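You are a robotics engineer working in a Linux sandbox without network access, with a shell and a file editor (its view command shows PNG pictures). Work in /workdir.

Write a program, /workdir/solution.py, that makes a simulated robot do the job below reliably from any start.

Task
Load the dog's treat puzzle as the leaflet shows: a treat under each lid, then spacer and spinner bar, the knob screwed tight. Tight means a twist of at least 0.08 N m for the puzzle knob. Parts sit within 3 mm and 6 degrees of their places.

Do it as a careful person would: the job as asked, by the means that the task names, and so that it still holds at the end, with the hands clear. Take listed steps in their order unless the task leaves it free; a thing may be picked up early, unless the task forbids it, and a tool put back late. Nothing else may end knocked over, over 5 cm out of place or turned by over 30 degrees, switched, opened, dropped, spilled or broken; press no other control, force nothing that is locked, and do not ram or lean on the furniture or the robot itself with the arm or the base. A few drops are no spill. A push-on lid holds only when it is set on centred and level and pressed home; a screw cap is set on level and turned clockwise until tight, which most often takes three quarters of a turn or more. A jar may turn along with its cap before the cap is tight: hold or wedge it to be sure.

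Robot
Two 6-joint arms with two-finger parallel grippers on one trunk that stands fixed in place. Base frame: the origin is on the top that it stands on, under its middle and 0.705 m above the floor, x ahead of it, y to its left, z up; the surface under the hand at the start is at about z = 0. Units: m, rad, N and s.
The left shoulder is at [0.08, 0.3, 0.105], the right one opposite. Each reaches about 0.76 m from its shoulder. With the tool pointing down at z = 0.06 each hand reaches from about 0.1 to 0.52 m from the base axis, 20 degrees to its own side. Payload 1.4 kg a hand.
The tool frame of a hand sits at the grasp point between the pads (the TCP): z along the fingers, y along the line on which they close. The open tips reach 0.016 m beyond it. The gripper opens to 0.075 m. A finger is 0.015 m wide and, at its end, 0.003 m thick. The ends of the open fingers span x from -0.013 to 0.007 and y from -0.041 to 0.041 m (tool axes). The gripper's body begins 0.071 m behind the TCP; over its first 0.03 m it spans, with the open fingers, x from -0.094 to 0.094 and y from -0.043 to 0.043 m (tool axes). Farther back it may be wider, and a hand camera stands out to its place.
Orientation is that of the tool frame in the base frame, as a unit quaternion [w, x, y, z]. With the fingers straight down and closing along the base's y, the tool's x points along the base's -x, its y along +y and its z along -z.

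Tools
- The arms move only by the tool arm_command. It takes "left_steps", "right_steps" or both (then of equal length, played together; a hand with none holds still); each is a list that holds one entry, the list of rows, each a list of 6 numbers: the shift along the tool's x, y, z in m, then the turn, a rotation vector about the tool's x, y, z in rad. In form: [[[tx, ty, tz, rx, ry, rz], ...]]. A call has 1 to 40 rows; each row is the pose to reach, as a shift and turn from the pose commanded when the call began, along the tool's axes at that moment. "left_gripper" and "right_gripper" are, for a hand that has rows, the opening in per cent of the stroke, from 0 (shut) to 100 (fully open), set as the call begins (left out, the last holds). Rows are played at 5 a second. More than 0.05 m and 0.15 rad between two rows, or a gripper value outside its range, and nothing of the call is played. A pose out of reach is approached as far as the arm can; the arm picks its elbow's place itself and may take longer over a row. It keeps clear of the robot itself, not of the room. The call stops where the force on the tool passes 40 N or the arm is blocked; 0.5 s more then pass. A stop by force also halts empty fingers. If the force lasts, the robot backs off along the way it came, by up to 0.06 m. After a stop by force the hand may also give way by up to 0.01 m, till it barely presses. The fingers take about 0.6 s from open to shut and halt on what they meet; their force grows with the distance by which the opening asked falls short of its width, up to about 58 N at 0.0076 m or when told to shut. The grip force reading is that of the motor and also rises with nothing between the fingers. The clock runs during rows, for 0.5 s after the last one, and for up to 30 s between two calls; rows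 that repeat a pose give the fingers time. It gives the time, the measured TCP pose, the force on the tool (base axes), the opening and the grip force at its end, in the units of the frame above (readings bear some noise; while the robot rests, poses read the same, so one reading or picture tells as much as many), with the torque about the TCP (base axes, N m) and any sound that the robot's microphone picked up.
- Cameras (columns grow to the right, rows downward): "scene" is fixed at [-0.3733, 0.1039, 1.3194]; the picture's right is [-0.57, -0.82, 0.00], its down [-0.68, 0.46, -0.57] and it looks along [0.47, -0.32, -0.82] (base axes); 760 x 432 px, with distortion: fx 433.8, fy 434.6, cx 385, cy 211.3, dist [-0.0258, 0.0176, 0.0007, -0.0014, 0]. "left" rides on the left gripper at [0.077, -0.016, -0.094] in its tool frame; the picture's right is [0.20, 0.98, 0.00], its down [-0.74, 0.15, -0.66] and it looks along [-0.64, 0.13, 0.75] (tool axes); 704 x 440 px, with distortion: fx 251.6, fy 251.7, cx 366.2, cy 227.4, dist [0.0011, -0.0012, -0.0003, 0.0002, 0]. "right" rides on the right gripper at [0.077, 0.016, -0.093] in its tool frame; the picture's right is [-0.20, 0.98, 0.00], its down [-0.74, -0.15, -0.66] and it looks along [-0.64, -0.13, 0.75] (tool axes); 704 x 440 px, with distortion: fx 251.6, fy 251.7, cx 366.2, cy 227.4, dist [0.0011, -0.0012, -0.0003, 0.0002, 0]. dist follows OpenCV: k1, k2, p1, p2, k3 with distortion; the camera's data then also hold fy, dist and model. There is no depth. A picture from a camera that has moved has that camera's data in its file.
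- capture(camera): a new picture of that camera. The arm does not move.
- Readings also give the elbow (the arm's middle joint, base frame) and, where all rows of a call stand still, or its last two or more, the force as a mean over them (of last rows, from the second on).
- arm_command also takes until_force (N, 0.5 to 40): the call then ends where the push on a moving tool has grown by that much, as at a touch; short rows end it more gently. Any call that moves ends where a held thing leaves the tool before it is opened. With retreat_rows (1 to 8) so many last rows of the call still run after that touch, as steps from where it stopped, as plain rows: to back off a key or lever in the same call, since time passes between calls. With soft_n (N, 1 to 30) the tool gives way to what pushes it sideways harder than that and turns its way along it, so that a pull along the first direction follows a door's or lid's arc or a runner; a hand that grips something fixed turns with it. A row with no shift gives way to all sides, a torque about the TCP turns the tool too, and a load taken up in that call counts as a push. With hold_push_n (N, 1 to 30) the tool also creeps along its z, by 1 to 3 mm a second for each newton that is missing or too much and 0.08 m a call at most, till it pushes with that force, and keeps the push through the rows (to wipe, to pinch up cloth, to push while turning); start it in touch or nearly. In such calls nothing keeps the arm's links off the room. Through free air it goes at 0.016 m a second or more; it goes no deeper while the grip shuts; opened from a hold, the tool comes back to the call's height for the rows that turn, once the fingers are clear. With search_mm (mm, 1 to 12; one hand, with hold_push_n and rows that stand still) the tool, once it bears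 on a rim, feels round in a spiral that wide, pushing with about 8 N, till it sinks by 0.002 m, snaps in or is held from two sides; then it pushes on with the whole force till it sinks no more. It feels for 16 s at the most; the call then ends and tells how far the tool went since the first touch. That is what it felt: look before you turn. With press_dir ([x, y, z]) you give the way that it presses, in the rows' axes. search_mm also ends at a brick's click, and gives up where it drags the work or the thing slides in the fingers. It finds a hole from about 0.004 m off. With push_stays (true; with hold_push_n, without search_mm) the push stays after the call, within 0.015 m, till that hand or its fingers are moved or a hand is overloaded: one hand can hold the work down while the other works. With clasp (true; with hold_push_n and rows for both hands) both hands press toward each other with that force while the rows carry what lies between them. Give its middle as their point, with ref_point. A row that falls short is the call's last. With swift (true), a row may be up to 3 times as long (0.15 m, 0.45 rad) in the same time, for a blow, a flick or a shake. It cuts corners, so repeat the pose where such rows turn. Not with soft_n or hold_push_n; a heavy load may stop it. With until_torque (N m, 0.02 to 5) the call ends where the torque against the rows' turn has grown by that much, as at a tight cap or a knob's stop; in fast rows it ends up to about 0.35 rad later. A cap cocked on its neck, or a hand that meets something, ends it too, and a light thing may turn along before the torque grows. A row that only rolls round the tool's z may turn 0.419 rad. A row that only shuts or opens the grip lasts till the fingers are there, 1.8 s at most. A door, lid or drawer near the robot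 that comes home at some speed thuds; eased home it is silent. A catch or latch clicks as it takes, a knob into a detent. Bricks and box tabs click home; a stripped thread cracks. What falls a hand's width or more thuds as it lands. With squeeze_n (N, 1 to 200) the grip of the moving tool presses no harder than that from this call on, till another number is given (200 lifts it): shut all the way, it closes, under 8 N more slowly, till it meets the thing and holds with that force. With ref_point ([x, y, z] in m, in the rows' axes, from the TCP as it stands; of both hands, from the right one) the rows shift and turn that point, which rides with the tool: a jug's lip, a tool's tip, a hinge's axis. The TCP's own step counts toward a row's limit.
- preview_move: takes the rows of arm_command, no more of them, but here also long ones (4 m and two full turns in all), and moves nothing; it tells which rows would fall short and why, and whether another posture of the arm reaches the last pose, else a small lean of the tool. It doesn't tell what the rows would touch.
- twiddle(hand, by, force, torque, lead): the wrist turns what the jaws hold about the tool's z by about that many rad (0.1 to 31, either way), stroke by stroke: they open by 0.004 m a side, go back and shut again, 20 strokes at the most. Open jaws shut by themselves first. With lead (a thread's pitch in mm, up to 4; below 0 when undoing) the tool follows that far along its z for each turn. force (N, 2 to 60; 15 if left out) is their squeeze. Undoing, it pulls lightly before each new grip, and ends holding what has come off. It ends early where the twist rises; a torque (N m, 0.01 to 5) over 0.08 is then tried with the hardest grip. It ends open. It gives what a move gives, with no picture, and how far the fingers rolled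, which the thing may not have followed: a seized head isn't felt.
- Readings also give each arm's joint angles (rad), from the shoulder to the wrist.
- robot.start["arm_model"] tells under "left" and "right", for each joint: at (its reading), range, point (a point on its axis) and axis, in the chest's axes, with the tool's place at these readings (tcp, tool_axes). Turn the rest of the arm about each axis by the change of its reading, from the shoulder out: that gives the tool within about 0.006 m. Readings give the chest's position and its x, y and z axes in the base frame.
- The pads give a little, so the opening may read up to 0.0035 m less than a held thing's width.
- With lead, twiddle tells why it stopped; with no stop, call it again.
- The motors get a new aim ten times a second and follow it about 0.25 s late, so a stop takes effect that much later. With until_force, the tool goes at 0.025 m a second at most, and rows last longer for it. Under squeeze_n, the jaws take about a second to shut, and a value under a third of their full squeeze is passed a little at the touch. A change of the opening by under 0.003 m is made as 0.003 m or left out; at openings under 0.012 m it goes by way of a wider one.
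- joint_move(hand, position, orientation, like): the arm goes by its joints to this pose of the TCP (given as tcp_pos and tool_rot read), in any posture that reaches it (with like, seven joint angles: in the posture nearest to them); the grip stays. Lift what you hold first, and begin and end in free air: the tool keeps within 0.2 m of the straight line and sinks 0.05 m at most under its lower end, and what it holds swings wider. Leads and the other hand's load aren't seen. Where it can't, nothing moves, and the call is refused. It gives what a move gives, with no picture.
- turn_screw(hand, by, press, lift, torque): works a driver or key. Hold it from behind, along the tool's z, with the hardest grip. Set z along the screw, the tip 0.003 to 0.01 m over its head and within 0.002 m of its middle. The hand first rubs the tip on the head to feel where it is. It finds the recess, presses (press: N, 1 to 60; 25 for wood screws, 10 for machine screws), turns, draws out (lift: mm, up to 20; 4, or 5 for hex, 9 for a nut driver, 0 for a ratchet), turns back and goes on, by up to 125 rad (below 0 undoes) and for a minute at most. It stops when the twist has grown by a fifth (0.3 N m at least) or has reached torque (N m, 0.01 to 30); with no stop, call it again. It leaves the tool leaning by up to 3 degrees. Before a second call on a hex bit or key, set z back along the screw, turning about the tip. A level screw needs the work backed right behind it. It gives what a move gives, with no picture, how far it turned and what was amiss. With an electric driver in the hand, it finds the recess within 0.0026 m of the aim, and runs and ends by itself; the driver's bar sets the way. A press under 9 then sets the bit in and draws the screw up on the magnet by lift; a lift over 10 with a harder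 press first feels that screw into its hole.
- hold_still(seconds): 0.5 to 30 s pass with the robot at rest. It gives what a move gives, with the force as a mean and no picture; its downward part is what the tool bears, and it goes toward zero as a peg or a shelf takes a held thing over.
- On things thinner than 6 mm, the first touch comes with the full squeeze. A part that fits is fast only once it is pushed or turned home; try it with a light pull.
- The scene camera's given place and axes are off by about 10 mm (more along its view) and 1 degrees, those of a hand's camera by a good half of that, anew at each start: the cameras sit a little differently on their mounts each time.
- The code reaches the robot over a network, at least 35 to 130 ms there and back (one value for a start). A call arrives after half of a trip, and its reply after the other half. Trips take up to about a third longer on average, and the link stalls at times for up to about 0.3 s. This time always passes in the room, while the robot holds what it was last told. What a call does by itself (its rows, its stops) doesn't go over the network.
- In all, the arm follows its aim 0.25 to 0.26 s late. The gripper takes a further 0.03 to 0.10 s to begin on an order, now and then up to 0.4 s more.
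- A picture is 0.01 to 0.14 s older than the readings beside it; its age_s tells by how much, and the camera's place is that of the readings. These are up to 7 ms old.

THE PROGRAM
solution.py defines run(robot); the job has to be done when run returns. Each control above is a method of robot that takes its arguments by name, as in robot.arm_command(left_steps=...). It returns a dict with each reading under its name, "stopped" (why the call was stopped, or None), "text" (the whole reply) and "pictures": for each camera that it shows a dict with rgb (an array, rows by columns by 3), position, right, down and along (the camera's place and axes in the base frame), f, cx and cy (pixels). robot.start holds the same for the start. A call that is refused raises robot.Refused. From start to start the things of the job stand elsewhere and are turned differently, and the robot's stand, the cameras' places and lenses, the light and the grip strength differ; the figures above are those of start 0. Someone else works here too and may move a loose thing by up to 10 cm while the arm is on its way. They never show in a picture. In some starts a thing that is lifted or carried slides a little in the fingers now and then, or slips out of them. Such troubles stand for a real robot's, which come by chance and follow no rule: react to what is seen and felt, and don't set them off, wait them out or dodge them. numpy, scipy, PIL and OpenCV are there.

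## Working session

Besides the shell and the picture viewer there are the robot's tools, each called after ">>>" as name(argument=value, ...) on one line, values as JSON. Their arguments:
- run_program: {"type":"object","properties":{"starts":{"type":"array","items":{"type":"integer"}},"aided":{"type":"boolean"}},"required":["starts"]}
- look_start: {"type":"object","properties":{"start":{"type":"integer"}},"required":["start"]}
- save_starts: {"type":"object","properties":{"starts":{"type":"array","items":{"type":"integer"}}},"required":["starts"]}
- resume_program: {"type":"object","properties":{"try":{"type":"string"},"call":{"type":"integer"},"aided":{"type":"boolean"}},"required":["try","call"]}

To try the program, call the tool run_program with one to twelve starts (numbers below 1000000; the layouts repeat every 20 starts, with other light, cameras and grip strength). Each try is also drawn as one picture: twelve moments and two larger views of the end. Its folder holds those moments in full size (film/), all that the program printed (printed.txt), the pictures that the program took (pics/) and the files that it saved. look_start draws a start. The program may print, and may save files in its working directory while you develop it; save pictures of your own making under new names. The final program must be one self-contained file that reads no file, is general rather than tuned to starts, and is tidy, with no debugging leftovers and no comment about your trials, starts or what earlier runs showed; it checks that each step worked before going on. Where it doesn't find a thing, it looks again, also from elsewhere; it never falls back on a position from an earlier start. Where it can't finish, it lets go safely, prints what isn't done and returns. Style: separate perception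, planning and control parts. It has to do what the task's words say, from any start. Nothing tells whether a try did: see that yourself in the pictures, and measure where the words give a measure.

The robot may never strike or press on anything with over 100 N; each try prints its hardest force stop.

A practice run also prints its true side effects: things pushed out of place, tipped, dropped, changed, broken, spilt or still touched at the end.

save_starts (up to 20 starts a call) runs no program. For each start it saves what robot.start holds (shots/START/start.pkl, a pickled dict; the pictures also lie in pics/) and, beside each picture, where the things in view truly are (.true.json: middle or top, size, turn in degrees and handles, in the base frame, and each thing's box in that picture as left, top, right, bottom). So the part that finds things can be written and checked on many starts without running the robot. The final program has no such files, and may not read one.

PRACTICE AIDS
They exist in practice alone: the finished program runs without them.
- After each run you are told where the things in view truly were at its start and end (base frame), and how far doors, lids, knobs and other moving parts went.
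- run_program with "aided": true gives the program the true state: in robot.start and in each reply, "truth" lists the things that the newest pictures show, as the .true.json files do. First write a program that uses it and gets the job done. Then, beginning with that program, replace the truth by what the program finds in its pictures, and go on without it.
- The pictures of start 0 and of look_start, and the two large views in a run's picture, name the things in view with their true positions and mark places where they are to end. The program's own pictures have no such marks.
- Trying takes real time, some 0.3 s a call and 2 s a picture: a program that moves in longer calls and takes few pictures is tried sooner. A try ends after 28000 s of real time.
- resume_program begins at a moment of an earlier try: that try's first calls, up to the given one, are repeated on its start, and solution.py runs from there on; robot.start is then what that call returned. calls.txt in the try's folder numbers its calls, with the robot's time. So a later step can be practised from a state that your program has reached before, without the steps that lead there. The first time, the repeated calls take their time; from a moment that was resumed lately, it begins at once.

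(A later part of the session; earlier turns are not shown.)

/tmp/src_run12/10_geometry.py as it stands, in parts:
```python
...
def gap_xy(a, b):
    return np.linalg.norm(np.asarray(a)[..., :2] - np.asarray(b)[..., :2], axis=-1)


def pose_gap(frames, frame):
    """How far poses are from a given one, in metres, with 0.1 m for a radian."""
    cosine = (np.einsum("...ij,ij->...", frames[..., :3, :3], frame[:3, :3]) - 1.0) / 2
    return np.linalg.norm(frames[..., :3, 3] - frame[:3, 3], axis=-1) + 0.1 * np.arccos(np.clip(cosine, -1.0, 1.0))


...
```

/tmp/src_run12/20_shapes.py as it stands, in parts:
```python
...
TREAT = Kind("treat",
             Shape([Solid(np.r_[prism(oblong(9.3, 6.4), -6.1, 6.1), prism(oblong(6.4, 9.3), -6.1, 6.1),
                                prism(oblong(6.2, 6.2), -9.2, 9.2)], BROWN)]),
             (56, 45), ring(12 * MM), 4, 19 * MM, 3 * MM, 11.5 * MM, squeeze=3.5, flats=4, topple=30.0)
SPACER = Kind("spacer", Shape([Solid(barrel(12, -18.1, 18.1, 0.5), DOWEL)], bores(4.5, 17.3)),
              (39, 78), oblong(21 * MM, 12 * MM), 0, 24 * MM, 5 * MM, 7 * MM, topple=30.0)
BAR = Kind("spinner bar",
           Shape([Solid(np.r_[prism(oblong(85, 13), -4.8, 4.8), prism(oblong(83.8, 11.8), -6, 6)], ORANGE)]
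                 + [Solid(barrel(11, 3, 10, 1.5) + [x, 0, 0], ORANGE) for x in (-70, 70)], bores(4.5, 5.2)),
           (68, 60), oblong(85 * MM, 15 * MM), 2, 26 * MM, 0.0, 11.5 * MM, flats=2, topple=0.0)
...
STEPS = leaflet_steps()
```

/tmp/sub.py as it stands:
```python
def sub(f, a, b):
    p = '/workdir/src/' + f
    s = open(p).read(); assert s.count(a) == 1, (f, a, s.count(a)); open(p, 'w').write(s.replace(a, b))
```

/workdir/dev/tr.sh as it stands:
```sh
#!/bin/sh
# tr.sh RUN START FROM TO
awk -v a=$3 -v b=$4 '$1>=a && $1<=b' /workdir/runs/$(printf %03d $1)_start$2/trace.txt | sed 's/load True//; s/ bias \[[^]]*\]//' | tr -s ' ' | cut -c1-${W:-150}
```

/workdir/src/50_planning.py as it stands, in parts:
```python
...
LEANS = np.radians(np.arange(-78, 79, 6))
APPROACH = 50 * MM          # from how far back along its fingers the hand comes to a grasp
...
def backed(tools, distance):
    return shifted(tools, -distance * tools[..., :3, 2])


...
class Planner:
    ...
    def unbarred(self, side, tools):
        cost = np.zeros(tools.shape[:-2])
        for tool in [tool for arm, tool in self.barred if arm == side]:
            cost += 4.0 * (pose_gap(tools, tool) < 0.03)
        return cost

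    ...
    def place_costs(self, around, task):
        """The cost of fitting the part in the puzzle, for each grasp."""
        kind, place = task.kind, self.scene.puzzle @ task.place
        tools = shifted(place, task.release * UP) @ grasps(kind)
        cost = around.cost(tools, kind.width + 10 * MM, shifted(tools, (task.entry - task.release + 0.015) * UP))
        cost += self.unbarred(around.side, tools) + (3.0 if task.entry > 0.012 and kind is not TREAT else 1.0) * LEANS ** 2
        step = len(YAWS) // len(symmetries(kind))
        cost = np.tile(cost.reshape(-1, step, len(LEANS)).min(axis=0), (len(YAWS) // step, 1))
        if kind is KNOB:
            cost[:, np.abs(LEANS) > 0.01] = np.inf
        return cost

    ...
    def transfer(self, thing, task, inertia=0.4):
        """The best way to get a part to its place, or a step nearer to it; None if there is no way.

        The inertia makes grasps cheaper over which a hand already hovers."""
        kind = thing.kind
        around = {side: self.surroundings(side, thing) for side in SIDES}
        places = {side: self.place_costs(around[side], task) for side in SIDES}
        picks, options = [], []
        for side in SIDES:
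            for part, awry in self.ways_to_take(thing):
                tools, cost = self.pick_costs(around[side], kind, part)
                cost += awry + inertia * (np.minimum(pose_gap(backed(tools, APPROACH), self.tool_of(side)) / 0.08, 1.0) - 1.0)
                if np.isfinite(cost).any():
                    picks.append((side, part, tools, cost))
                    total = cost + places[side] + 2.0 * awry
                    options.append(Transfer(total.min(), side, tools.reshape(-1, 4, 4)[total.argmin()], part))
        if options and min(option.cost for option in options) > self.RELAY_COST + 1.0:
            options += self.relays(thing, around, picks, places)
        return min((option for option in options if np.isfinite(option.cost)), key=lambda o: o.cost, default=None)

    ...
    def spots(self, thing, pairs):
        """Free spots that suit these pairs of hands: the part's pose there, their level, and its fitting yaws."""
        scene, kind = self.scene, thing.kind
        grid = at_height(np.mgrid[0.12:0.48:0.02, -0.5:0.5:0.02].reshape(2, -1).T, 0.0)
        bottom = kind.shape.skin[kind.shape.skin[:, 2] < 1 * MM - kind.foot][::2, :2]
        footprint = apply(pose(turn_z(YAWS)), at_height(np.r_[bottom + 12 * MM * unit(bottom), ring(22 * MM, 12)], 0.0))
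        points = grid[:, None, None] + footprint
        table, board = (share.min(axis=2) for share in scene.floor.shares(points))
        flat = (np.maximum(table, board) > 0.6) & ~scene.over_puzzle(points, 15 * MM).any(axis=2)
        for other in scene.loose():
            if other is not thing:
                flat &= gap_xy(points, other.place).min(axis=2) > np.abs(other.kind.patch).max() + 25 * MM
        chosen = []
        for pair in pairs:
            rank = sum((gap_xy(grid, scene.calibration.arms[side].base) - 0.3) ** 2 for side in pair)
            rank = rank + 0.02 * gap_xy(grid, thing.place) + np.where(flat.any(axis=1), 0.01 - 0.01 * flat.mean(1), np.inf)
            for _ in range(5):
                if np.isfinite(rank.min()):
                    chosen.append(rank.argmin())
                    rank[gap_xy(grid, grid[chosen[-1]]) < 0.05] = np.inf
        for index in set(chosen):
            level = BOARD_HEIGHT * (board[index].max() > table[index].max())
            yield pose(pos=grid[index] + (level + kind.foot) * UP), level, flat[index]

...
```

```bash
cd /workdir && python3 - <<'E'
import sys; sys.path.insert(0,'/tmp')
from sub import sub
sub('50_planning.py', '''        cost += self.unbarred(around.side, tools) + (3.0 if task.entry > 0.012 and kind is not TREAT else 1.0) * LEANS ** 2
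''', '''        cost += self.unbarred(around.side, tools) + (3.0 if kind in (SPACER, BAR) else 1.0) * LEANS ** 2
''')
sub('50_planning.py', '''                cost += awry + inertia * (np.minimum(pose_gap(backed(tools, APPROACH), self.tool_of(side)) / 0.08, 1.0) - 1.0)
''', '''                nearness = np.maximum(1.0 - pose_gap(backed(tools, APPROACH), self.tool_of(side)) / 0.08, 0.0)
                cost += awry - inertia * nearness
''')
sub('50_planning.py', '''            rank = rank + 0.02 * gap_xy(grid, thing.place) + np.where(flat.any(axis=1), 0.01 - 0.01 * flat.mean(1), np.inf)
''', '''            rank += 0.02 * gap_xy(grid, thing.place) - np.where(flat.any(axis=1), 0.01 * flat.mean(axis=1), -np.inf)
''')
E
awk 'length>120{print FILENAME": "FNR": "length}' src/[0-8]*.py; python3 -c "
import sys; sys.path.insert(0,'dev')
from lib import *
print([(t.name, round(t.entry,4)) for t in STEPS[8:]])"; dev/build.sh; cd dev; for s in 1 6; do timeout 280 python3 fake.py $s 2>&1 | tail -4 | cut -c1-200 & done; wait
```

```text
[('spacer', 0.06), ('spinner bar', np.float64(0.0238)), ('knob', np.float64(0.0118))]
2433 solution.py
END 701 s, compute 70 s, 0 setbacks, 3 pecks
sim 701 s, compute 70 s, calls 399, pics 136, real 151
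round lid [-49.69  62.73  10.5 ] yaw -135; treat [ 42.59  62.82 -19.8 ] yaw -90; square lid [-50.27 -63.02  10.5 ] yaw -90; treat [-49.22  60.21 -19.8 ] yaw -90; triangular lid [45.58 62.04 10.5 ] yaw
END 781 s, compute 77 s, 1 setbacks, 0 pecks
sim 781 s, compute 77 s, calls 436, pics 150, real 165
round lid [-50.37  62.04  10.5 ] yaw -104; treat [ 49.64 -62.36 -19.8 ] yaw -90; square lid [-49.47 -62.48  10.5 ] yaw 180; treat [ 44.02  62.77 -19.8 ] yaw -180; triangular lid [45.39 62.94 10.5 ] ya
```

>>> run_program(starts=[60,61,62,63,64,65,66,67,71,73,74,77], aided=true)

```text
start 60: the program ran to its end; ended at 835 s after 448 calls; force stops 0; side effects: none; picture: runs/014_start60/film.png
truly, at the start (base frame, m): round lid middle [0.397, 0.13, 0.027], turned -90.0 degrees; dog treat middle [0.235, -0.508, 0.018], turned 61.0 degrees; square lid middle [0.317, 0.244, 0.027], turned -150.0 degrees; dog treat middle [0.227, -0.44, 0.018], turned -28.0 degrees; triangular lid middle [0.179, 0.157, 0.02], turned 121.0 degrees; dog treat middle [0.334, -0.457, 0.018], turned -71.0 degrees; hexagonal lid middle [0.559, 0.229, 0.023], turned 75.0 degrees; dog treat middle [0.371, -0.414, 0.018], turned -144.0 degrees; wooden spacer middle [0.364, -0.329, 0.018], turned 50.0 degrees; spinner bar middle [0.463, 0.309, 0.017], turned 108.0 degrees; puzzle knob middle [0.354, -0.627, 0.017], turned -78.0 degrees; puzzle lid board middle [0.377, 0.185, 0.005], turned -90.0 degrees; treat puzzle middle [0.317, -0.16, 0.049], turned -90.0 degrees; puzzle leaflet middle [0.537, -0.16, 0.133], turned -90.0 degrees; dog treat board middle [0.377, -0.505, 0.005], turned -90.0 degrees; glassware board middle [0.195, -0.22, -0.192], turned -90.0 degrees
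truly, at the end (base frame, m): round lid middle [0.266, -0.098, 0.047], turned -122.0 degrees; square lid middle [0.267, -0.222, 0.047], turned 180.0 degrees; triangular lid middle [0.357, -0.089, 0.047], turned 30.0 degrees; hexagonal lid middle [0.367, -0.223, 0.047], turned -30.0 degrees; wooden spacer middle [0.317, -0.161, 0.055], turned 93.0 degrees; spinner bar middle [0.316, -0.16, 0.081], turned -90.0 degrees; puzzle knob middle [0.317, -0.16, 0.093], turned -65.0 degrees; dog treat board middle [0.377, -0.505, 0.005], turned -90.0 degrees; treat puzzle middle [0.317, -0.16, 0.049], turned -90.0 degrees; puzzle lid board middle [0.377, 0.185, 0.005], turned -90.0 degrees; tower parts board middle [0.195, -0.485, -0.182], turned -90.0 degrees; puzzle leaflet middle [0.537, -0.16, 0.133], turned -90.0 degrees; glassware board middle [0.195, -0.22, -0.192], turned -90.0 degrees; coffee pad middle [0.4, -0.725, 0.018], turned 0.0 degrees; coffee pad middle [0.4, -0.725, 0.006], turned 0.0 degrees
truly, parts that move: coffee mill drawer slides from 0 (shut) to 75 (open) mm: 0 at the start, 0 to 0 on the way, 0 at the end
END 835 s, compute 78 s, 1 setbacks, 0 pecks

start 61: the program ran to its end; ended at 841 s after 425 calls; force stops 0; side effects: none; picture: runs/014_start61/film.png
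truly, at the start (base frame, m): round lid middle [0.397, 0.23, 0.027], turned -90.0 degrees; dog treat middle [0.292, -0.483, 0.018], turned -174.0 degrees; square lid middle [0.189, 0.372, 0.022], turned -165.0 degrees; dog treat middle [0.256, -0.288, 0.018], turned 148.0 degrees; triangular lid middle [0.32, 0.33, 0.027], turned 162.0 degrees; dog treat middle [0.312, -0.32, 0.018], turned -125.0 degrees; hexagonal lid middle [0.334, 0.424, 0.022], turned 173.0 degrees; dog treat middle [0.354, -0.392, 0.018], turned 51.0 degrees; wooden spacer middle [0.363, -0.259, 0.012], turned -3.0 degrees; spinner bar middle [0.467, 0.39, 0.017], turned 122.0 degrees; puzzle knob middle [0.532, -0.539, 0.011], turned 10.0 degrees; dog treat board middle [0.377, -0.405, 0.005], turned -90.0 degrees; treat puzzle middle [0.317, -0.06, 0.049], turned -90.0 degrees; puzzle leaflet middle [0.537, -0.06, 0.133], turned -90.0 degrees; puzzle lid board middle [0.377, 0.285, 0.005], turned -90.0 degrees; coffee pad middle [0.4, -0.625, 0.018], turned 0.0 degrees
truly, at the end (base frame, m): round lid middle [0.267, 0.002, 0.047], turned -135.0 degrees; square lid middle [0.267, -0.123, 0.047], turned -90.0 degrees; triangular lid middle [0.357, 0.01, 0.047], turned 29.0 degrees; hexagonal lid middle [0.367, -0.123, 0.047], turned 29.0 degrees; wooden spacer middle [0.317, -0.06, 0.055], turned 105.0 degrees; spinner bar middle [0.317, -0.06, 0.081], turned -90.0 degrees; puzzle knob middle [0.317, -0.06, 0.093], turned 84.0 degrees; dog treat board middle [0.378, -0.405, 0.005], turned -90.0 degrees; puzzle lid board middle [0.377, 0.285, 0.005], turned -90.0 degrees; coffee pad middle [0.4, -0.625, 0.018], turned 0.0 degrees; coffee pad middle [0.4, -0.625, 0.006], turned 0.0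 degrees; treat puzzle middle [0.317, -0.06, 0.049], turned -90.0 degrees; tower parts board middle [0.195, -0.385, -0.182], turned -90.0 degrees; coffee mill middle [0.29, -0.72, 0.083], turned -90.0 degrees; coffee mill drawer middle [0.268, -0.72, 0.032], slid to 0.0 (shut 0.0, open 0.075); tank lid middle [0.075, -0.39, -0.18], turned -90.0 degrees
truly, parts that move: coffee mill crank turns from 0 (shut) to 360 (open) degrees: 0 at the start, 0 to 0 on the way, 0 at the end; coffee mill drawer slides from 0 (shut) to 75 (open) mm: 0 at the start, 0 to 0 on the way, 0 at the end
END 841 s, compute 79 s, 0 setbacks, 0 pecks

start 62: the program ran to its end; ended at 759 s after 408 calls; force stops 0; side effects: none; picture: runs/014_start62/film.png
truly, at the start (base frame, m): round lid middle [0.397, 0.23, 0.027], turned -90.0 degrees; dog treat middle [0.231, -0.268, 0.009], turned -180.0 degrees; square lid middle [0.239, 0.382, 0.027], turned -31.0 degrees; dog treat middle [0.286, -0.497, 0.018], turned -154.0 degrees; triangular lid middle [0.338, 0.389, 0.027], turned -76.0 degrees; dog treat middle [0.304, -0.305, 0.018], turned -84.0 degrees; hexagonal lid middle [0.429, 0.371, 0.027], turned 73.0 degrees; dog treat middle [0.352, -0.39, 0.018], turned 27.0 degrees; wooden spacer middle [0.365, -0.248, 0.012], turned -4.0 degrees; spinner bar middle [0.515, 0.362, 0.017], turned -79.0 degrees; puzzle knob middle [0.342, -0.526, 0.017], turned 23.0 degrees; puzzle lid board middle [0.377, 0.285, 0.005], turned -90.0 degrees; dog treat board middle [0.377, -0.405, 0.005], turned -90.0 degrees; treat puzzle middle [0.317, -0.06, 0.049], turned -90.0 degrees; puzzle leaflet middle [0.537, -0.06, 0.133], turned -90.0 degrees; coffee pad middle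 [0.4, -0.625, 0.018], turned 0.0 degrees
truly, at the end (base frame, m): round lid middle [0.266, 0.002, 0.047], turned -120.0 degrees; square lid middle [0.267, -0.122, 0.047], turned 0.0 degrees; triangular lid middle [0.372, 0.002, 0.047], turned -90.0 degrees; hexagonal lid middle [0.367, -0.122, 0.047], turned 29.0 degrees; wooden spacer middle [0.317, -0.06, 0.055], turned -178.0 degrees; spinner bar middle [0.317, -0.06, 0.081], turned 90.0 degrees; puzzle knob middle [0.317, -0.06, 0.093], turned 39.0 degrees; dog treat board middle [0.377, -0.405, 0.005], turned -90.0 degrees; puzzle lid board middle [0.377, 0.285, 0.005], turned -90.0 degrees; coffee pad middle [0.4, -0.625, 0.018], turned 0.0 degrees; coffee pad middle [0.4, -0.625, 0.006], turned 0.0 degrees; treat puzzle middle [0.317, -0.06, 0.049], turned -90.0 degrees; coffee mill middle [0.29, -0.72, 0.083], turned -90.0 degrees; coffee mill drawer middle [0.268, -0.72, 0.032], slid to 0.0 (shut 0.0, open 0.075); teal gym shorts middle [0.07, -0.733, 0.035], its own corners (two of the hem, then the upper outer ends) [[0.119, -0.744, 0.001], [0.114, -0.627, 0.001], [0.003, -0.614, 0.005], [-0.02, -0.762, 0.002]], the middle of its top edge [0.049, -0.656, 0.001], 18% lying open; coffee mill crank middle [0.29, -0.787, 0.198], turned to 0.0 degrees (shut 0.0, open 360.0)
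truly, parts that move: coffee mill drawer slides from 0 (shut) to 75 (open) mm: 0 at the start, 0 to 0 on the way, 0 at the end; coffee mill crank turns from 0 (shut) to 360 (open) degrees: 0 at the start, 0 to 0 on the way, 0 at the end
END 759 s, compute 66 s, 0 setbacks, 0 pecks

start 63: the program ran to its end; ended at 851 s after 478 calls; force stops 0; side effects: none; picture: runs/014_start63/film.png
truly, at the start (base frame, m): round lid middle [0.397, 0.03, 0.027], turned -90.0 degrees; dog treat middle [0.196, -0.52, 0.014], turned 141.0 degrees; square lid middle [0.276, 0.072, 0.027], turned 60.0 degrees; dog treat middle [0.254, -0.619, 0.018], turned -78.0 degrees; triangular lid middle [0.177, 0.082, 0.019], turned 142.0 degrees; dog treat middle [0.354, -0.428, 0.009], turned 48.0 degrees; hexagonal lid middle [0.427, 0.223, 0.023], turned 165.0 degrees; dog treat middle [0.351, -0.553, 0.018], turned 34.0 degrees; wooden spacer middle [0.37, -0.607, 0.027], turned 117.0 degrees; spinner bar middle [0.542, 0.05, 0.017], turned 144.0 degrees; puzzle knob middle [0.454, -0.7, 0.017], turned 37.0 degrees; puzzle lid board middle [0.377, 0.085, 0.005], turned -90.0 degrees; dog treat board middle [0.377, -0.605, 0.005], turned -90.0 degrees; treat puzzle middle [0.317, -0.26, 0.049], turned -90.0 degrees; coffee pad middle [0.4, -0.825, 0.018], turned 0.0 degrees; coffee mill drawer middle [0.268, -0.92, 0.032], slid to 0.0 (shut 0.0, open 0.075)
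truly, at the end (base frame, m): round lid middle [0.265, -0.2, 0.047], turned -117.0 degrees; square lid middle [0.265, -0.323, 0.047], turned 0.0 degrees; triangular lid middle [0.355, -0.19, 0.047], turned 30.0 degrees; hexagonal lid middle [0.365, -0.323, 0.047], turned -30.0 degrees; wooden spacer middle [0.316, -0.261, 0.055], turned 158.0 degrees; spinner bar middle [0.315, -0.262, 0.081], turned 90.0 degrees; puzzle knob middle [0.315, -0.261, 0.093], turned 86.0 degrees; treat puzzle middle [0.315, -0.261, 0.049], turned -90.0 degrees; dog treat board middle [0.377, -0.605, 0.005], turned -90.0 degrees; puzzle leaflet middle [0.537, -0.26, 0.133], turned -90.0 degrees; puzzle lid board middle [0.377, 0.085, 0.005], turned -90.0 degrees
truly, parts that move: coffee mill drawer slides from 0 (shut) to 75 (open) mm: 0 at the start, 0 to 0 on the way, 0 at the end
END 851 s, compute 82 s, 0 setbacks, 0 pecks

start 64: the program ran to its end; ended at 796 s after 423 calls; force stops 0; side effects: none; picture: runs/014_start64/film.png
truly, at the start (base frame, m): round lid middle [0.397, 0.23, 0.027], turned -90.0 degrees; dog treat middle [0.195, -0.438, 0.009], turned -8.0 degrees; square lid middle [0.31, 0.315, 0.027], turned -123.0 degrees; dog treat middle [0.29, -0.506, 0.018], turned 175.0 degrees; triangular lid middle [0.217, 0.249, 0.027], turned 80.0 degrees; dog treat middle [0.37, -0.363, 0.018], turned 154.0 degrees; hexagonal lid middle [0.382, 0.438, 0.018], turned 10.0 degrees; dog treat middle [0.332, -0.336, 0.018], turned -1.0 degrees; wooden spacer middle [0.347, -0.289, 0.027], turned -154.0 degrees; spinner bar middle [0.539, 0.217, 0.017], turned -13.0 degrees; puzzle knob middle [0.478, -0.535, 0.013], turned -12.0 degrees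; puzzle lid board middle [0.377, 0.285, 0.005], turned -90.0 degrees; dog treat board middle [0.377, -0.405, 0.005], turned -90.0 degrees; coffee pad middle [0.4, -0.625, 0.018], turned 0.0 degrees; coffee pad middle [0.4, -0.625, 0.006], turned 0.0 degrees; coffee mill middle [0.29, -0.72, 0.083], turned -90.0 degrees
truly, at the end (base frame, m): round lid middle [0.267, 0.002, 0.047], turned -120.0 degrees; square lid middle [0.267, -0.122, 0.047], turned -90.0 degrees; triangular lid middle [0.358, 0.011, 0.047], turned 30.0 degrees; hexagonal lid middle [0.367, -0.122, 0.047], turned -90.0 degrees; wooden spacer middle [0.317, -0.06, 0.055], turned -116.0 degrees; spinner bar middle [0.317, -0.06, 0.081], turned -90.0 degrees; puzzle knob middle [0.317, -0.06, 0.093], turned -154.0 degrees; dog treat board middle [0.378, -0.405, 0.005], turned -90.0 degrees; puzzle lid board middle [0.377, 0.285, 0.005], turned -90.0 degrees; coffee pad middle [0.4, -0.625, 0.018], turned 0.0 degrees; coffee pad middle [0.4, -0.625, 0.006], turned 0.0 degrees; treat puzzle middle [0.317, -0.06, 0.049], turned -90.0 degrees; coffee mill middle [0.29, -0.72, 0.083], turned -90.0 degrees; coffee mill drawer middle [0.268, -0.72, 0.032], slid to 0.0 (shut 0.0, open 0.075); teal gym shorts middle [0.07, -0.733, 0.035], its own corners (two of the hem, then the upper outer ends) [[0.119, -0.744, 0.001], [0.114, -0.627, 0.001], [0.003, -0.614, 0.005], [-0.02, -0.762, 0.002]], the middle of its top edge [0.049, -0.656, 0.001], 18% lying open; coffee mill crank middle [0.29, -0.787, 0.198], turned to 0.0 degrees (shut 0.0, open 360.0)
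truly, parts that move: coffee mill crank turns from 0 (shut) to 360 (open) degrees: 0 at the start, 0 to 0 on the way, 0 at the end; coffee mill drawer slides from 0 (shut) to 75 (open) mm: 0 at the start, 0 to 0 on the way, 0 at the end
END 796 s, compute 73 s, 0 setbacks, 0 pecks

start 65: the program ran to its end; ended at 873 s after 440 calls; force stops 0; side effects: none; picture: runs/014_start65/film.png
truly, at the start (base frame, m): round lid middle [0.399, 0.037, 0.027], turned -90.0 degrees; dog treat middle [0.107, -0.638, 0.009], turned 116.0 degrees; square lid middle [0.19, 0.157, 0.023], turned -32.0 degrees; dog treat middle [0.266, -0.573, 0.018], turned -115.0 degrees; triangular lid middle [0.221, 0.032, 0.027], turned -59.0 degrees; dog treat middle [0.317, -0.45, 0.009], turned -88.0 degrees; hexagonal lid middle [0.45, 0.173, 0.027], turned 122.0 degrees; dog treat middle [0.341, -0.574, 0.018], turned -144.0 degrees; wooden spacer middle [0.427, -0.545, 0.027], turned -90.0 degrees; spinner bar middle [0.54, 0.136, 0.017], turned -106.0 degrees; puzzle knob middle [0.416, -0.695, 0.017], turned -115.0 degrees; puzzle lid board middle [0.379, 0.092, 0.005], turned -90.0 degrees; dog treat board middle [0.377, -0.605, 0.005], turned -90.0 degrees; treat puzzle middle [0.317, -0.26, 0.049], turned -90.0 degrees; coffee pad middle [0.4, -0.825, 0.018], turned 0.0 degrees; coffee pad middle [0.4, -0.825, 0.006], turned 0.0 degrees
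truly, at the end (base frame, m): round lid middle [0.267, -0.199, 0.047], turned -109.0 degrees; square lid middle [0.267, -0.322, 0.047], turned -179.0 degrees; triangular lid middle [0.372, -0.198, 0.047], turned -90.0 degrees; hexagonal lid middle [0.366, -0.322, 0.047], turned 30.0 degrees; wooden spacer middle [0.317, -0.26, 0.055], turned -43.0 degrees; spinner bar middle [0.316, -0.26, 0.081], turned -90.0 degrees; puzzle knob middle [0.317, -0.26, 0.093], turned -40.0 degrees; treat puzzle middle [0.317, -0.26, 0.049], turned -90.0 degrees; dog treat board middle [0.377, -0.605, 0.005], turned -90.0 degrees; puzzle leaflet middle [0.537, -0.26, 0.133], turned -90.0 degrees; puzzle lid board middle [0.379, 0.092, 0.005], turned -90.0 degrees
truly, parts that move: coffee mill drawer slides from 0 (shut) to 75 (open) mm: 0 at the start, 0 to 0 on the way, 0 at the end; coffee mill crank turns from 0 (shut) to 360 (open) degrees: 0 at the start, 0 to 0 on the way, 0 at the end
END 873 s, compute 81 s, 0 setbacks, 0 pecks

start 66: the program ran to its end; ended at 918 s after 537 calls; force stops 0; side effects: none; picture: runs/014_start66/film.png
truly, at the start (base frame, m): round lid middle [0.4, 0.039, 0.027], turned -90.0 degrees; dog treat middle [0.172, -0.462, 0.009], turned 176.0 degrees; square lid middle [0.196, 0.04, 0.023], turned -143.0 degrees; dog treat middle [0.182, -0.621, 0.01], turned 84.0 degrees; triangular lid middle [0.263, 0.153, 0.027], turned -112.0 degrees; dog treat middle [0.37, -0.489, 0.018], turned 135.0 degrees; hexagonal lid middle [0.468, 0.25, 0.018], turned 106.0 degrees; dog treat middle [0.449, -0.615, 0.018], turned -150.0 degrees; wooden spacer middle [0.427, -0.545, 0.027], turned -90.0 degrees; spinner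 bar middle [0.546, 0.073, 0.017], turned 69.0 degrees; puzzle knob middle [0.347, -0.722, 0.017], turned 128.0 degrees; puzzle lid board middle [0.38, 0.094, 0.005], turned -90.0 degrees; dog treat board middle [0.377, -0.605, 0.005], turned -90.0 degrees; teal gym shorts middle [0.07, -0.933, 0.035], its own corners (two of the hem, then the upper outer ends) [[0.119, -0.944, 0.001], [0.114, -0.827, 0.001], [0.003, -0.814, 0.005], [-0.02, -0.962, 0.002]], the middle of its top edge [0.049, -0.856, 0.001], 18% lying open; coffee mill drawer middle [0.268, -0.92, 0.032], slid to 0.0 (shut 0.0, open 0.075); coffee mill middle [0.29, -0.92, 0.083], turned -90.0 degrees
truly, at the end (base frame, m): round lid middle [0.266, -0.199, 0.047], turned -103.0 degrees; square lid middle [0.266, -0.323, 0.047], turned 180.0 degrees; triangular lid middle [0.356, -0.208, 0.047], turned 150.0 degrees; hexagonal lid middle [0.365, -0.323, 0.047], turned -90.0 degrees; wooden spacer middle [0.316, -0.261, 0.055], turned -43.0 degrees; spinner bar middle [0.316, -0.261, 0.081], turned 90.0 degrees; puzzle knob middle [0.316, -0.261, 0.093], turned -155.0 degrees; treat puzzle middle [0.316, -0.261, 0.049], turned -90.0 degrees; dog treat board middle [0.377, -0.605, 0.005], turned -90.0 degrees; puzzle leaflet middle [0.538, -0.258, 0.133], turned -90.0 degrees; puzzle lid board middle [0.38, 0.094, 0.005], turned -90.0 degrees
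truly, parts that move: coffee mill drawer slides from 0 (shut) to 75 (open) mm: 0 at the start, 0 to 0 on the way, 0 at the end
END 918 s, compute 78 s, 1 setbacks, 0 pecks

start 67: the program ran to its end; ended at 860 s after 495 calls; force stops 0; side effects: none; picture: runs/014_start67/film.png
truly, at the start (base frame, m): round lid middle [0.397, 0.23, 0.027], turned -90.0 degrees; square lid middle [0.191, 0.335, 0.022], turned 93.0 degrees; dog treat middle [0.238, -0.386, 0.018], turned 23.0 degrees; triangular lid middle [0.28, 0.261, 0.027], turned 119.0 degrees; dog treat middle [0.31, -0.349, 0.018], turned -113.0 degrees; hexagonal lid middle [0.38, 0.425, 0.022], turned -27.0 degrees; dog treat middle [0.33, -0.239, 0.009], turned 100.0 degrees; wooden spacer middle [0.362, -0.398, 0.027], turned 18.0 degrees; spinner bar middle [0.535, 0.343, 0.017], turned -75.0 degrees; puzzle knob middle [0.504, -0.436, 0.017], turned -165.0 degrees; puzzle lid board middle [0.377, 0.285, 0.005], turned -90.0 degrees; dog treat board middle [0.377, -0.405, 0.005], turned -90.0 degrees; treat puzzle middle [0.317, -0.06, 0.049], turned -90.0 degrees; puzzle leaflet middle [0.537, -0.06, 0.133], turned -90.0 degrees; coffee pad middle [0.4, -0.625, 0.018], turned 0.0 degrees; coffee pad middle [0.4, -0.625, 0.006], turned 0.0 degrees
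truly, at the end (base frame, m): round lid middle [0.267, 0.002, 0.047], turned -105.0 degrees; square lid middle [0.267, -0.122, 0.047], turned 180.0 degrees; triangular lid middle [0.357, 0.011, 0.047], turned 30.0 degrees; hexagonal lid middle [0.367, -0.122, 0.047], turned -151.0 degrees; spinner bar middle [0.317, -0.061, 0.081], turned -90.0 degrees; puzzle knob middle [0.317, -0.06, 0.093], turned -5.0 degrees; dog treat board middle [0.377, -0.405, 0.005], turned -90.0 degrees; puzzle lid board middle [0.377, 0.285, 0.005], turned -90.0 degrees; coffee pad middle [0.4, -0.625, 0.018], turned 0.0 degrees; coffee pad middle [0.4, -0.625, 0.006], turned 0.0 degrees; treat puzzle middle [0.317, -0.06, 0.049], turned -90.0 degrees; coffee mill middle [0.29, -0.72, 0.083], turned -90.0 degrees; coffee mill drawer middle [0.268, -0.72, 0.032], slid to 0.0 (shut 0.0, open 0.075); teal gym shorts middle [0.07, -0.733, 0.035], its own corners (two of the hem, then the upper outer ends) [[0.119, -0.744, 0.001], [0.114, -0.627, 0.001], [0.003, -0.614, 0.005], [-0.02, -0.762, 0.002]], the middle of its top edge [0.049, -0.656, 0.001], 18% lying open; coffee mill crank middle [0.29, -0.787, 0.198], turned to 0.0 degrees (shut 0.0, open 360.0); coffee dripper middle [0.507, -0.678, 0.159], turned 170.0 degrees
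truly, parts that move: coffee mill drawer slides from 0 (shut) to 75 (open) mm: 0 at the start, 0 to 0 on the way, 0 at the end; coffee mill crank turns from 0 (shut) to 360 (open) degrees: 0 at the start, 0 to 0 on the way, 0 at the end
END 860 s, compute 72 s, 0 setbacks, 1 pecks

start 71: the program ran to its end; ended at 693 s after 364 calls; force stops 0; side effects: none; picture: runs/014_start71/film.png
truly, at the start (base frame, m): round lid middle [0.396, 0.248, 0.027], turned -88.0 degrees; dog treat middle [0.294, -0.497, 0.018], turned -116.0 degrees; square lid middle [0.223, 0.354, 0.027], turned -116.0 degrees; dog treat middle [0.259, -0.472, 0.018], turned 85.0 degrees; triangular lid middle [0.19, 0.24, 0.023], turned -118.0 degrees; dog treat middle [0.303, -0.314, 0.018], turned -47.0 degrees; hexagonal lid middle [0.357, 0.37, 0.027], turned -91.0 degrees; dog treat middle [0.363, -0.24, 0.009], turned 85.0 degrees; wooden spacer middle [0.334, -0.414, 0.027], turned -76.0 degrees; spinner bar middle [0.53, 0.278, 0.017], turned -99.0 degrees; puzzle knob middle [0.523, -0.466, 0.017], turned -61.0 degrees; puzzle lid board middle [0.374, 0.302, 0.005], turned -88.0 degrees; dog treat board middle [0.374, -0.415, 0.005], turned -92.0 degrees; coffee pad middle [0.4, -0.625, 0.018], turned 0.0 degrees; coffee pad middle [0.4, -0.625, 0.006], turned 0.0 degrees; coffee mill middle [0.29, -0.72, 0.083], turned -90.0 degrees
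truly, at the end (base frame, m): round lid middle [0.267, 0.002, 0.047], turned -135.0 degrees; square lid middle [0.267, -0.122, 0.047], turned 90.0 degrees; triangular lid middle [0.372, 0.001, 0.047], turned -90.0 degrees; hexagonal lid middle [0.367, -0.122, 0.047], turned -150.0 degrees; spinner bar middle [0.317, -0.061, 0.081], turned -90.0 degrees; puzzle knob middle [0.317, -0.06, 0.093], turned 115.0 degrees; dog treat board middle [0.374, -0.415, 0.005], turned -92.0 degrees; puzzle lid board middle [0.374, 0.302, 0.005], turned -88.0 degrees; coffee pad middle [0.4, -0.625, 0.018], turned 0.0 degrees; coffee pad middle [0.4, -0.625, 0.006], turned 0.0 degrees; treat puzzle middle [0.317, -0.06, 0.049], turned -90.0 degrees; coffee mill middle [0.29, -0.72, 0.083], turned -90.0 degrees; coffee mill drawer middle [0.268, -0.72, 0.032], slid to 0.0 (shut 0.0, open 0.075); teal gym shorts middle [0.07, -0.733, 0.035], its own corners (two of the hem, then the upper outer ends) [[0.119, -0.744, 0.001], [0.114, -0.627, 0.001], [0.003, -0.614, 0.005], [-0.02, -0.762, 0.002]], the middle of its top edge [0.049, -0.656, 0.001], 18% lying open; coffee mill crank middle [0.29, -0.787, 0.198], turned to 0.0 degrees (shut 0.0, open 360.0); coffee dripper middle [0.507, -0.678, 0.159], turned 170.0 degrees
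truly, parts that move: coffee mill crank turns from 0 (shut) to 360 (open) degrees: 0 at the start, 0 to 0 on the way, 0 at the end; coffee mill drawer slides from 0 (shut) to 75 (open) mm: 0 at the start, 0 to 0 on the way, 0 at the end
END 692 s, compute 54 s, 0 setbacks, 0 pecks

start 73: the program ran to its end; ended at 785 s after 417 calls; force stops 0; side effects: none; picture: runs/014_start73/film.png
truly, at the start (base frame, m): round lid middle [0.334, 0.388, 0.027], turned -92.0 degrees; square lid middle [0.044, 0.456, 0.018], turned -75.0 degrees; dog treat middle [0.206, -0.21, 0.018], turned 176.0 degrees; triangular lid middle [0.241, 0.422, 0.027], turned 179.0 degrees; hexagonal lid middle [0.493, 0.373, 0.024], turned -172.0 degrees; dog treat middle [0.292, -0.116, 0.01], turned -25.0 degrees; wooden spacer middle [0.321, -0.236, 0.027], turned 29.0 degrees; spinner bar middle [0.452, 0.455, 0.017], turned 12.0 degrees; puzzle knob middle [0.272, -0.376, 0.017], turned -170.0 degrees; dog treat board middle [0.327, -0.255, 0.005], turned -90.0 degrees; coffee pad middle [0.35, -0.475, 0.018], turned 0.0 degrees; coffee pad middle [0.35, -0.475, 0.006], turned 0.0 degrees; coffee dripper middle [0.457, -0.528, 0.159], turned 170.0 degrees; puzzle lid board middle [0.315, 0.444, 0.005], turned -92.0 degrees; coffee carafe middle [0.454, -0.527, 0.058], turned 170.0 degrees; coffee mill middle [0.24, -0.57, 0.083], turned -90.0 degrees
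truly, at the end (base frame, m): round lid middle [0.218, 0.152, 0.047], turned -168.0 degrees; square lid middle [0.217, 0.028, 0.047], turned 90.0 degrees; triangular lid middle [0.307, 0.143, 0.047], turned 150.0 degrees; hexagonal lid middle [0.317, 0.028, 0.047], turned 150.0 degrees; wooden spacer middle [0.267, 0.091, 0.055], turned 61.0 degrees; spinner bar middle [0.267, 0.09, 0.081], turned -90.0 degrees; puzzle knob middle [0.267, 0.09, 0.093], turned -79.0 degrees; puzzle lid board middle [0.315, 0.444, 0.005], turned -92.0 degrees; coffee pad middle [0.35, -0.475, 0.018], turned 0.0 degrees; coffee mill middle [0.24, -0.57, 0.083], turned -90.0 degrees; coffee pad middle [0.35, -0.475, 0.006], turned 0.0 degrees; dog treat board middle [0.327, -0.255, 0.005], turned -90.0 degrees; coffee mill drawer middle [0.218, -0.57, 0.032], slid to 0.0 (shut 0.0, open 0.075); coffee mill crank middle [0.24, -0.637, 0.198], turned to 0.0 degrees (shut 0.0, open 360.0); coffee dripper middle [0.457, -0.528, 0.159], turned 170.0 degrees; coffee carafe middle [0.454, -0.527, 0.058], turned 170.0 degrees
truly, parts that move: coffee mill drawer slides from 0 (shut) to 75 (open) mm: 0 at the start, 0 to 0 on the way, 0 at the end; coffee mill crank turns from 0 (shut) to 360 (open) degrees: 0 at the start, 0 to 0 on the way, 0 at the end
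END 785 s, compute 71 s, 1 setbacks, 0 pecks

start 74: the program ran to its end; ended at 766 s after 420 calls; force stops 0; side effects: none; picture: runs/014_start74/film.png
truly, at the start (base frame, m): round lid middle [0.397, 0.23, 0.027], turned -90.0 degrees; dog treat middle [0.239, -0.244, 0.009], turned 5.0 degrees; square lid middle [0.29, 0.36, 0.027], turned 169.0 degrees; dog treat middle [0.266, -0.27, 0.01], turned -176.0 degrees; triangular lid middle [0.191, 0.368, 0.022], turned 107.0 degrees; dog treat middle [0.296, -0.242, 0.009], turned -53.0 degrees; hexagonal lid middle [0.409, 0.378, 0.027], turned -132.0 degrees; dog treat middle [0.388, -0.413, 0.018], turned -34.0 degrees; wooden spacer middle [0.342, -0.237, 0.018], turned -176.0 degrees; spinner bar middle [0.536, 0.255, 0.017], turned 44.0 degrees; puzzle knob middle [0.471, -0.508, 0.017], turned 170.0 degrees; puzzle lid board middle [0.377, 0.285, 0.005], turned -90.0 degrees; dog treat board middle [0.393, -0.419, 0.005], turned -94.0 degrees; treat puzzle middle [0.317, -0.06, 0.049], turned -90.0 degrees; puzzle leaflet middle [0.537, -0.06, 0.133], turned -90.0 degrees; coffee pad middle [0.4, -0.625, 0.018], turned 0.0 degrees
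truly, at the end (base frame, m): round lid middle [0.267, 0.002, 0.047], turned -120.0 degrees; square lid middle [0.267, -0.122, 0.047], turned 90.0 degrees; triangular lid middle [0.357, -0.006, 0.047], turned 150.0 degrees; hexagonal lid middle [0.367, -0.122, 0.047], turned 150.0 degrees; wooden spacer middle [0.317, -0.06, 0.055], turned -143.0 degrees; spinner bar middle [0.317, -0.06, 0.081], turned -90.0 degrees; puzzle knob middle [0.317, -0.06, 0.093], turned -174.0 degrees; dog treat board middle [0.393, -0.419, 0.005], turned -94.0 degrees; puzzle lid board middle [0.377, 0.285, 0.005], turned -90.0 degrees; coffee pad middle [0.4, -0.625, 0.018], turned 0.0 degrees; coffee pad middle [0.4, -0.625, 0.006], turned 0.0 degrees; treat puzzle middle [0.317, -0.06, 0.049], turned -90.0 degrees; coffee mill middle [0.29, -0.72, 0.083], turned -90.0 degrees; coffee mill drawer middle [0.268, -0.72, 0.032], slid to 0.0 (shut 0.0, open 0.075); teal gym shorts middle [0.07, -0.733, 0.035], its own corners (two of the hem, then the upper outer ends) [[0.119, -0.744, 0.001], [0.114, -0.627, 0.001], [0.003, -0.614, 0.005], [-0.02, -0.762, 0.002]], the middle of its top edge [0.049, -0.656, 0.001], 18% lying open; coffee mill crank middle [0.29, -0.787, 0.198], turned to 0.0 degrees (shut 0.0, open 360.0)
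truly, parts that move: coffee mill crank turns from 0 (shut) to 360 (open) degrees: 0 at the start, 0 to 0 on the way, 0 at the end; coffee mill drawer slides from 0 (shut) to 75 (open) mm: 0 at the start, 0 to 0 on the way, 0 at the end
END 766 s, compute 80 s, 1 setbacks, 0 pecks

start 77: the program ran to its end; ended at 723 s after 409 calls; force stops 0; side effects: none; picture: runs/014_start77/film.png
truly, at the start (base frame, m): round lid middle [0.396, 0.235, 0.027], turned -92.0 degrees; dog treat middle [0.274, -0.37, 0.018], turned -35.0 degrees; square lid middle [0.192, 0.374, 0.022], turned -102.0 degrees; dog treat middle [0.214, -0.303, 0.018], turned 133.0 degrees; triangular lid middle [0.277, 0.281, 0.027], turned 31.0 degrees; dog treat middle [0.364, -0.323, 0.018], turned -66.0 degrees; hexagonal lid middle [0.357, 0.413, 0.027], turned 81.0 degrees; dog treat middle [0.322, -0.25, 0.009], turned 92.0 degrees; wooden spacer middle [0.319, -0.354, 0.027], turned -103.0 degrees; spinner bar middle [0.531, 0.229, 0.017], turned -31.0 degrees; puzzle knob middle [0.509, -0.458, 0.017], turned -107.0 degrees; puzzle lid board middle [0.378, 0.291, 0.005], turned -92.0 degrees; dog treat board middle [0.377, -0.405, 0.005], turned -90.0 degrees; treat puzzle middle [0.317, -0.06, 0.049], turned -90.0 degrees; puzzle leaflet middle [0.537, -0.06, 0.133], turned -90.0 degrees; coffee pad middle [0.4, -0.625, 0.018], turned 0.0 degrees
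truly, at the end (base frame, m): round lid middle [0.267, 0.002, 0.047], turned -115.0 degrees; square lid middle [0.267, -0.122, 0.047], turned 90.0 degrees; triangular lid middle [0.357, 0.011, 0.047], turned 30.0 degrees; hexagonal lid middle [0.367, -0.122, 0.047], turned 30.0 degrees; wooden spacer middle [0.317, -0.06, 0.055], turned -48.0 degrees; spinner bar middle [0.317, -0.061, 0.081], turned -90.0 degrees; dog treat board middle [0.377, -0.405, 0.005], turned -90.0 degrees; puzzle lid board middle [0.378, 0.291, 0.005], turned -92.0 degrees; coffee pad middle [0.4, -0.625, 0.018], turned 0.0 degrees; coffee pad middle [0.4, -0.625, 0.006], turned 0.0 degrees; tower parts board middle [0.195, -0.385, -0.182], turned -90.0 degrees; treat puzzle middle [0.317, -0.06, 0.049], turned -90.0 degrees; coffee mill middle [0.29, -0.72, 0.083], turned -90.0 degrees; coffee mill drawer middle [0.268, -0.72, 0.032], slid to 0.0 (shut 0.0, open 0.075); teal gym shorts middle [0.07, -0.733, 0.035], its own corners (two of the hem, then the upper outer ends) [[0.119, -0.744, 0.001], [0.114, -0.627, 0.001], [0.003, -0.614, 0.005], [-0.02, -0.762, 0.002]], the middle of its top edge [0.049, -0.656, 0.001], 18% lying open; coffee mill crank middle [0.29, -0.787, 0.198], turned to 0.0 degrees (shut 0.0, open 360.0)
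truly, parts that move: coffee mill crank turns from 0 (shut) to 360 (open) degrees: 0 at the start, 0 to 0 on the way, 0 at the end; coffee mill drawer slides from 0 (shut) to 75 (open) mm: 0 at the start, 0 to 0 on the way, 0 at the end
END 723 s, compute 61 s, 0 setbacks, 0 pecks
```

```bash
cd /workdir && for d in runs/014_*; do echo "$(basename $d): $(grep -h -E 'SETBACK|SHORT|STOPPED' $d/trace.txt | grep -v torque | cut -c1-70 | tr '\n' ';') | twists $(grep -c ' twist ' $d/trace.txt) | $(grep -h ' firm ' $d/trace.txt | sed 's/.*firm//' | tr '\n' ';') | $(grep 'knob height' $d/trace.txt | tail -1 | sed 's/.*height//') | $(cat $d/printed.txt | grep -v END | head -2)"; done | cut -c1-260; dev/tr.sh 14 77 385 410 | grep -v "measured knob sup 0.[0-3]" | tail -22
```

```text
014_start60: 160 276s STOPPED arm_command stopped in row 1 (right hand): the held t;160 276s SETBACK stopped in row 1 (right hand): the held thing left th; | twists 12 |  True [-0.06, 0.25, 0.25, 0.23, 0.21]; |  [-1.6] | 
014_start61:  | twists 12 |  True [-0.08, 0.44, 0.53, 0.4, 0.25]; |  [-0.9] | 
014_start62:  | twists 12 |  True [-0.01, 0.24, 0.42, 0.31, 0.23]; |  [0.1] | 
014_start63:  | twists 12 |  True [-0.01, 0.4, 0.54, 0.43, 0.34]; |  [-0.0] | 
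014_start64:  | twists 11 |  True [-0.09, 0.2, 0.35, 0.27, 0.26]; |  [-0.8] | 
014_start65:  | twists 12 |  True [-0.19, 0.12, 0.14, 0.16, 0.28]; |  [-1.5] | 
014_start66:  71 127s SETBACK the fingers did not close on the treat; | twists 12 |  True [-0.08, 0.39, 0.19, 0.27, 0.25]; |  [0.2] | 
014_start67:  | twists 12 |  True [-0.09, 0.35, 0.36, 0.23, 0.21]; |  [-1.2] | 
014_start71:  | twists 11 |  True [0.01, 0.14, 0.17, 0.28, 0.2]; |  [0.0] | 
014_start73:  31  69s   SHORT an: row 18 (row 18: the arm would meet the robot's bo; 33  70s SETBACK the treat is not where it was; | twists 12 |  True [-0.05, 0.25, 0.2, 0.28, 0.31]; |  [-1.0] | 
014_start74:  94 152s SETBACK the treat is not where it was; | twists 11 |  True [0.03, 0.37, 0.46, 0.31, 0.28]; |  [-0.7] | 
014_start77:  | twists 11 |  True [0.02, 0.4, 0.29, 0.34, 0.26]; |  [-0.7] | 
399 709s SETBACK stopped in row 9 (right hand): the torque grew by the amount asked; the commanded pose is now the measured one
399 709s twist True j6 1.59 Tz -0.06
400 710s grip w 28.3 f 21.4
404 716s firm True [0.02, 0.4, 0.29, 0.34, 0.26]
407 719s measured knob sup 0.69 share 0.77 [0.6 -2.7 -6.0] [1.9 -1.9 6.8] err [0.6 -3.1 -5.9] yaw - tilt 3/0
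407 719s measured knob sup 0.78 share 0.69 [0.5 -2.5 -5.8] [2.5 -1.5 -6.7] err [0.5 -2.9 -5.7] yaw - tilt 3/0
407 719s knob height [-0.7]
407 719s == TASK recheck hexagonal lid
407 719s measured hexagonal lid sup 0.80 share 0.38 [0.6 -0.9 -0.5] [-0.7 -1.3 0.8] err [0.4 -1.4 -1.5] yaw [-29.3] tilt 1/0
407 719s in place hexagonal lid True
407 719s == TASK recheck triangular lid
407 719s measured triangular lid sup 0.78 share 0.68 [0.7 0.0 0.3] [0.0 -0.8 -0.3] err [5.9 -9.5 -0.7] yaw [-30.5] tilt 1/0
407 719s in place triangular lid True
407 719s == TASK recheck square lid
407 719s measured square lid sup 0.61 share 0.50 [0.2 -0.7 -0.3] [0.4 -1.1 -0.5] err [0.0 -1.0 -1.1] yaw [-0.7] tilt 1/0
407 719s in place square lid True
407 719s == TASK recheck round lid
407 719s measured round lid sup 0.80 share 0.65 [-0.4 0.2 0.3] [0.1 -1.0 0.1] err [-0.2 -0.1 -0.6] yaw - tilt 1/0
407 719s in place round lid True
407 719s == TASK recheck spinner bar
407 719s measured spinner bar sup 0.69 share 0.58 [1.0 -0.3 -2.3] [-1.7 0.2 -0.3] err [1.0 0.3 -4.5] yaw [-0.2] tilt 2/0
407 719s bar yaw [-0.1]
```

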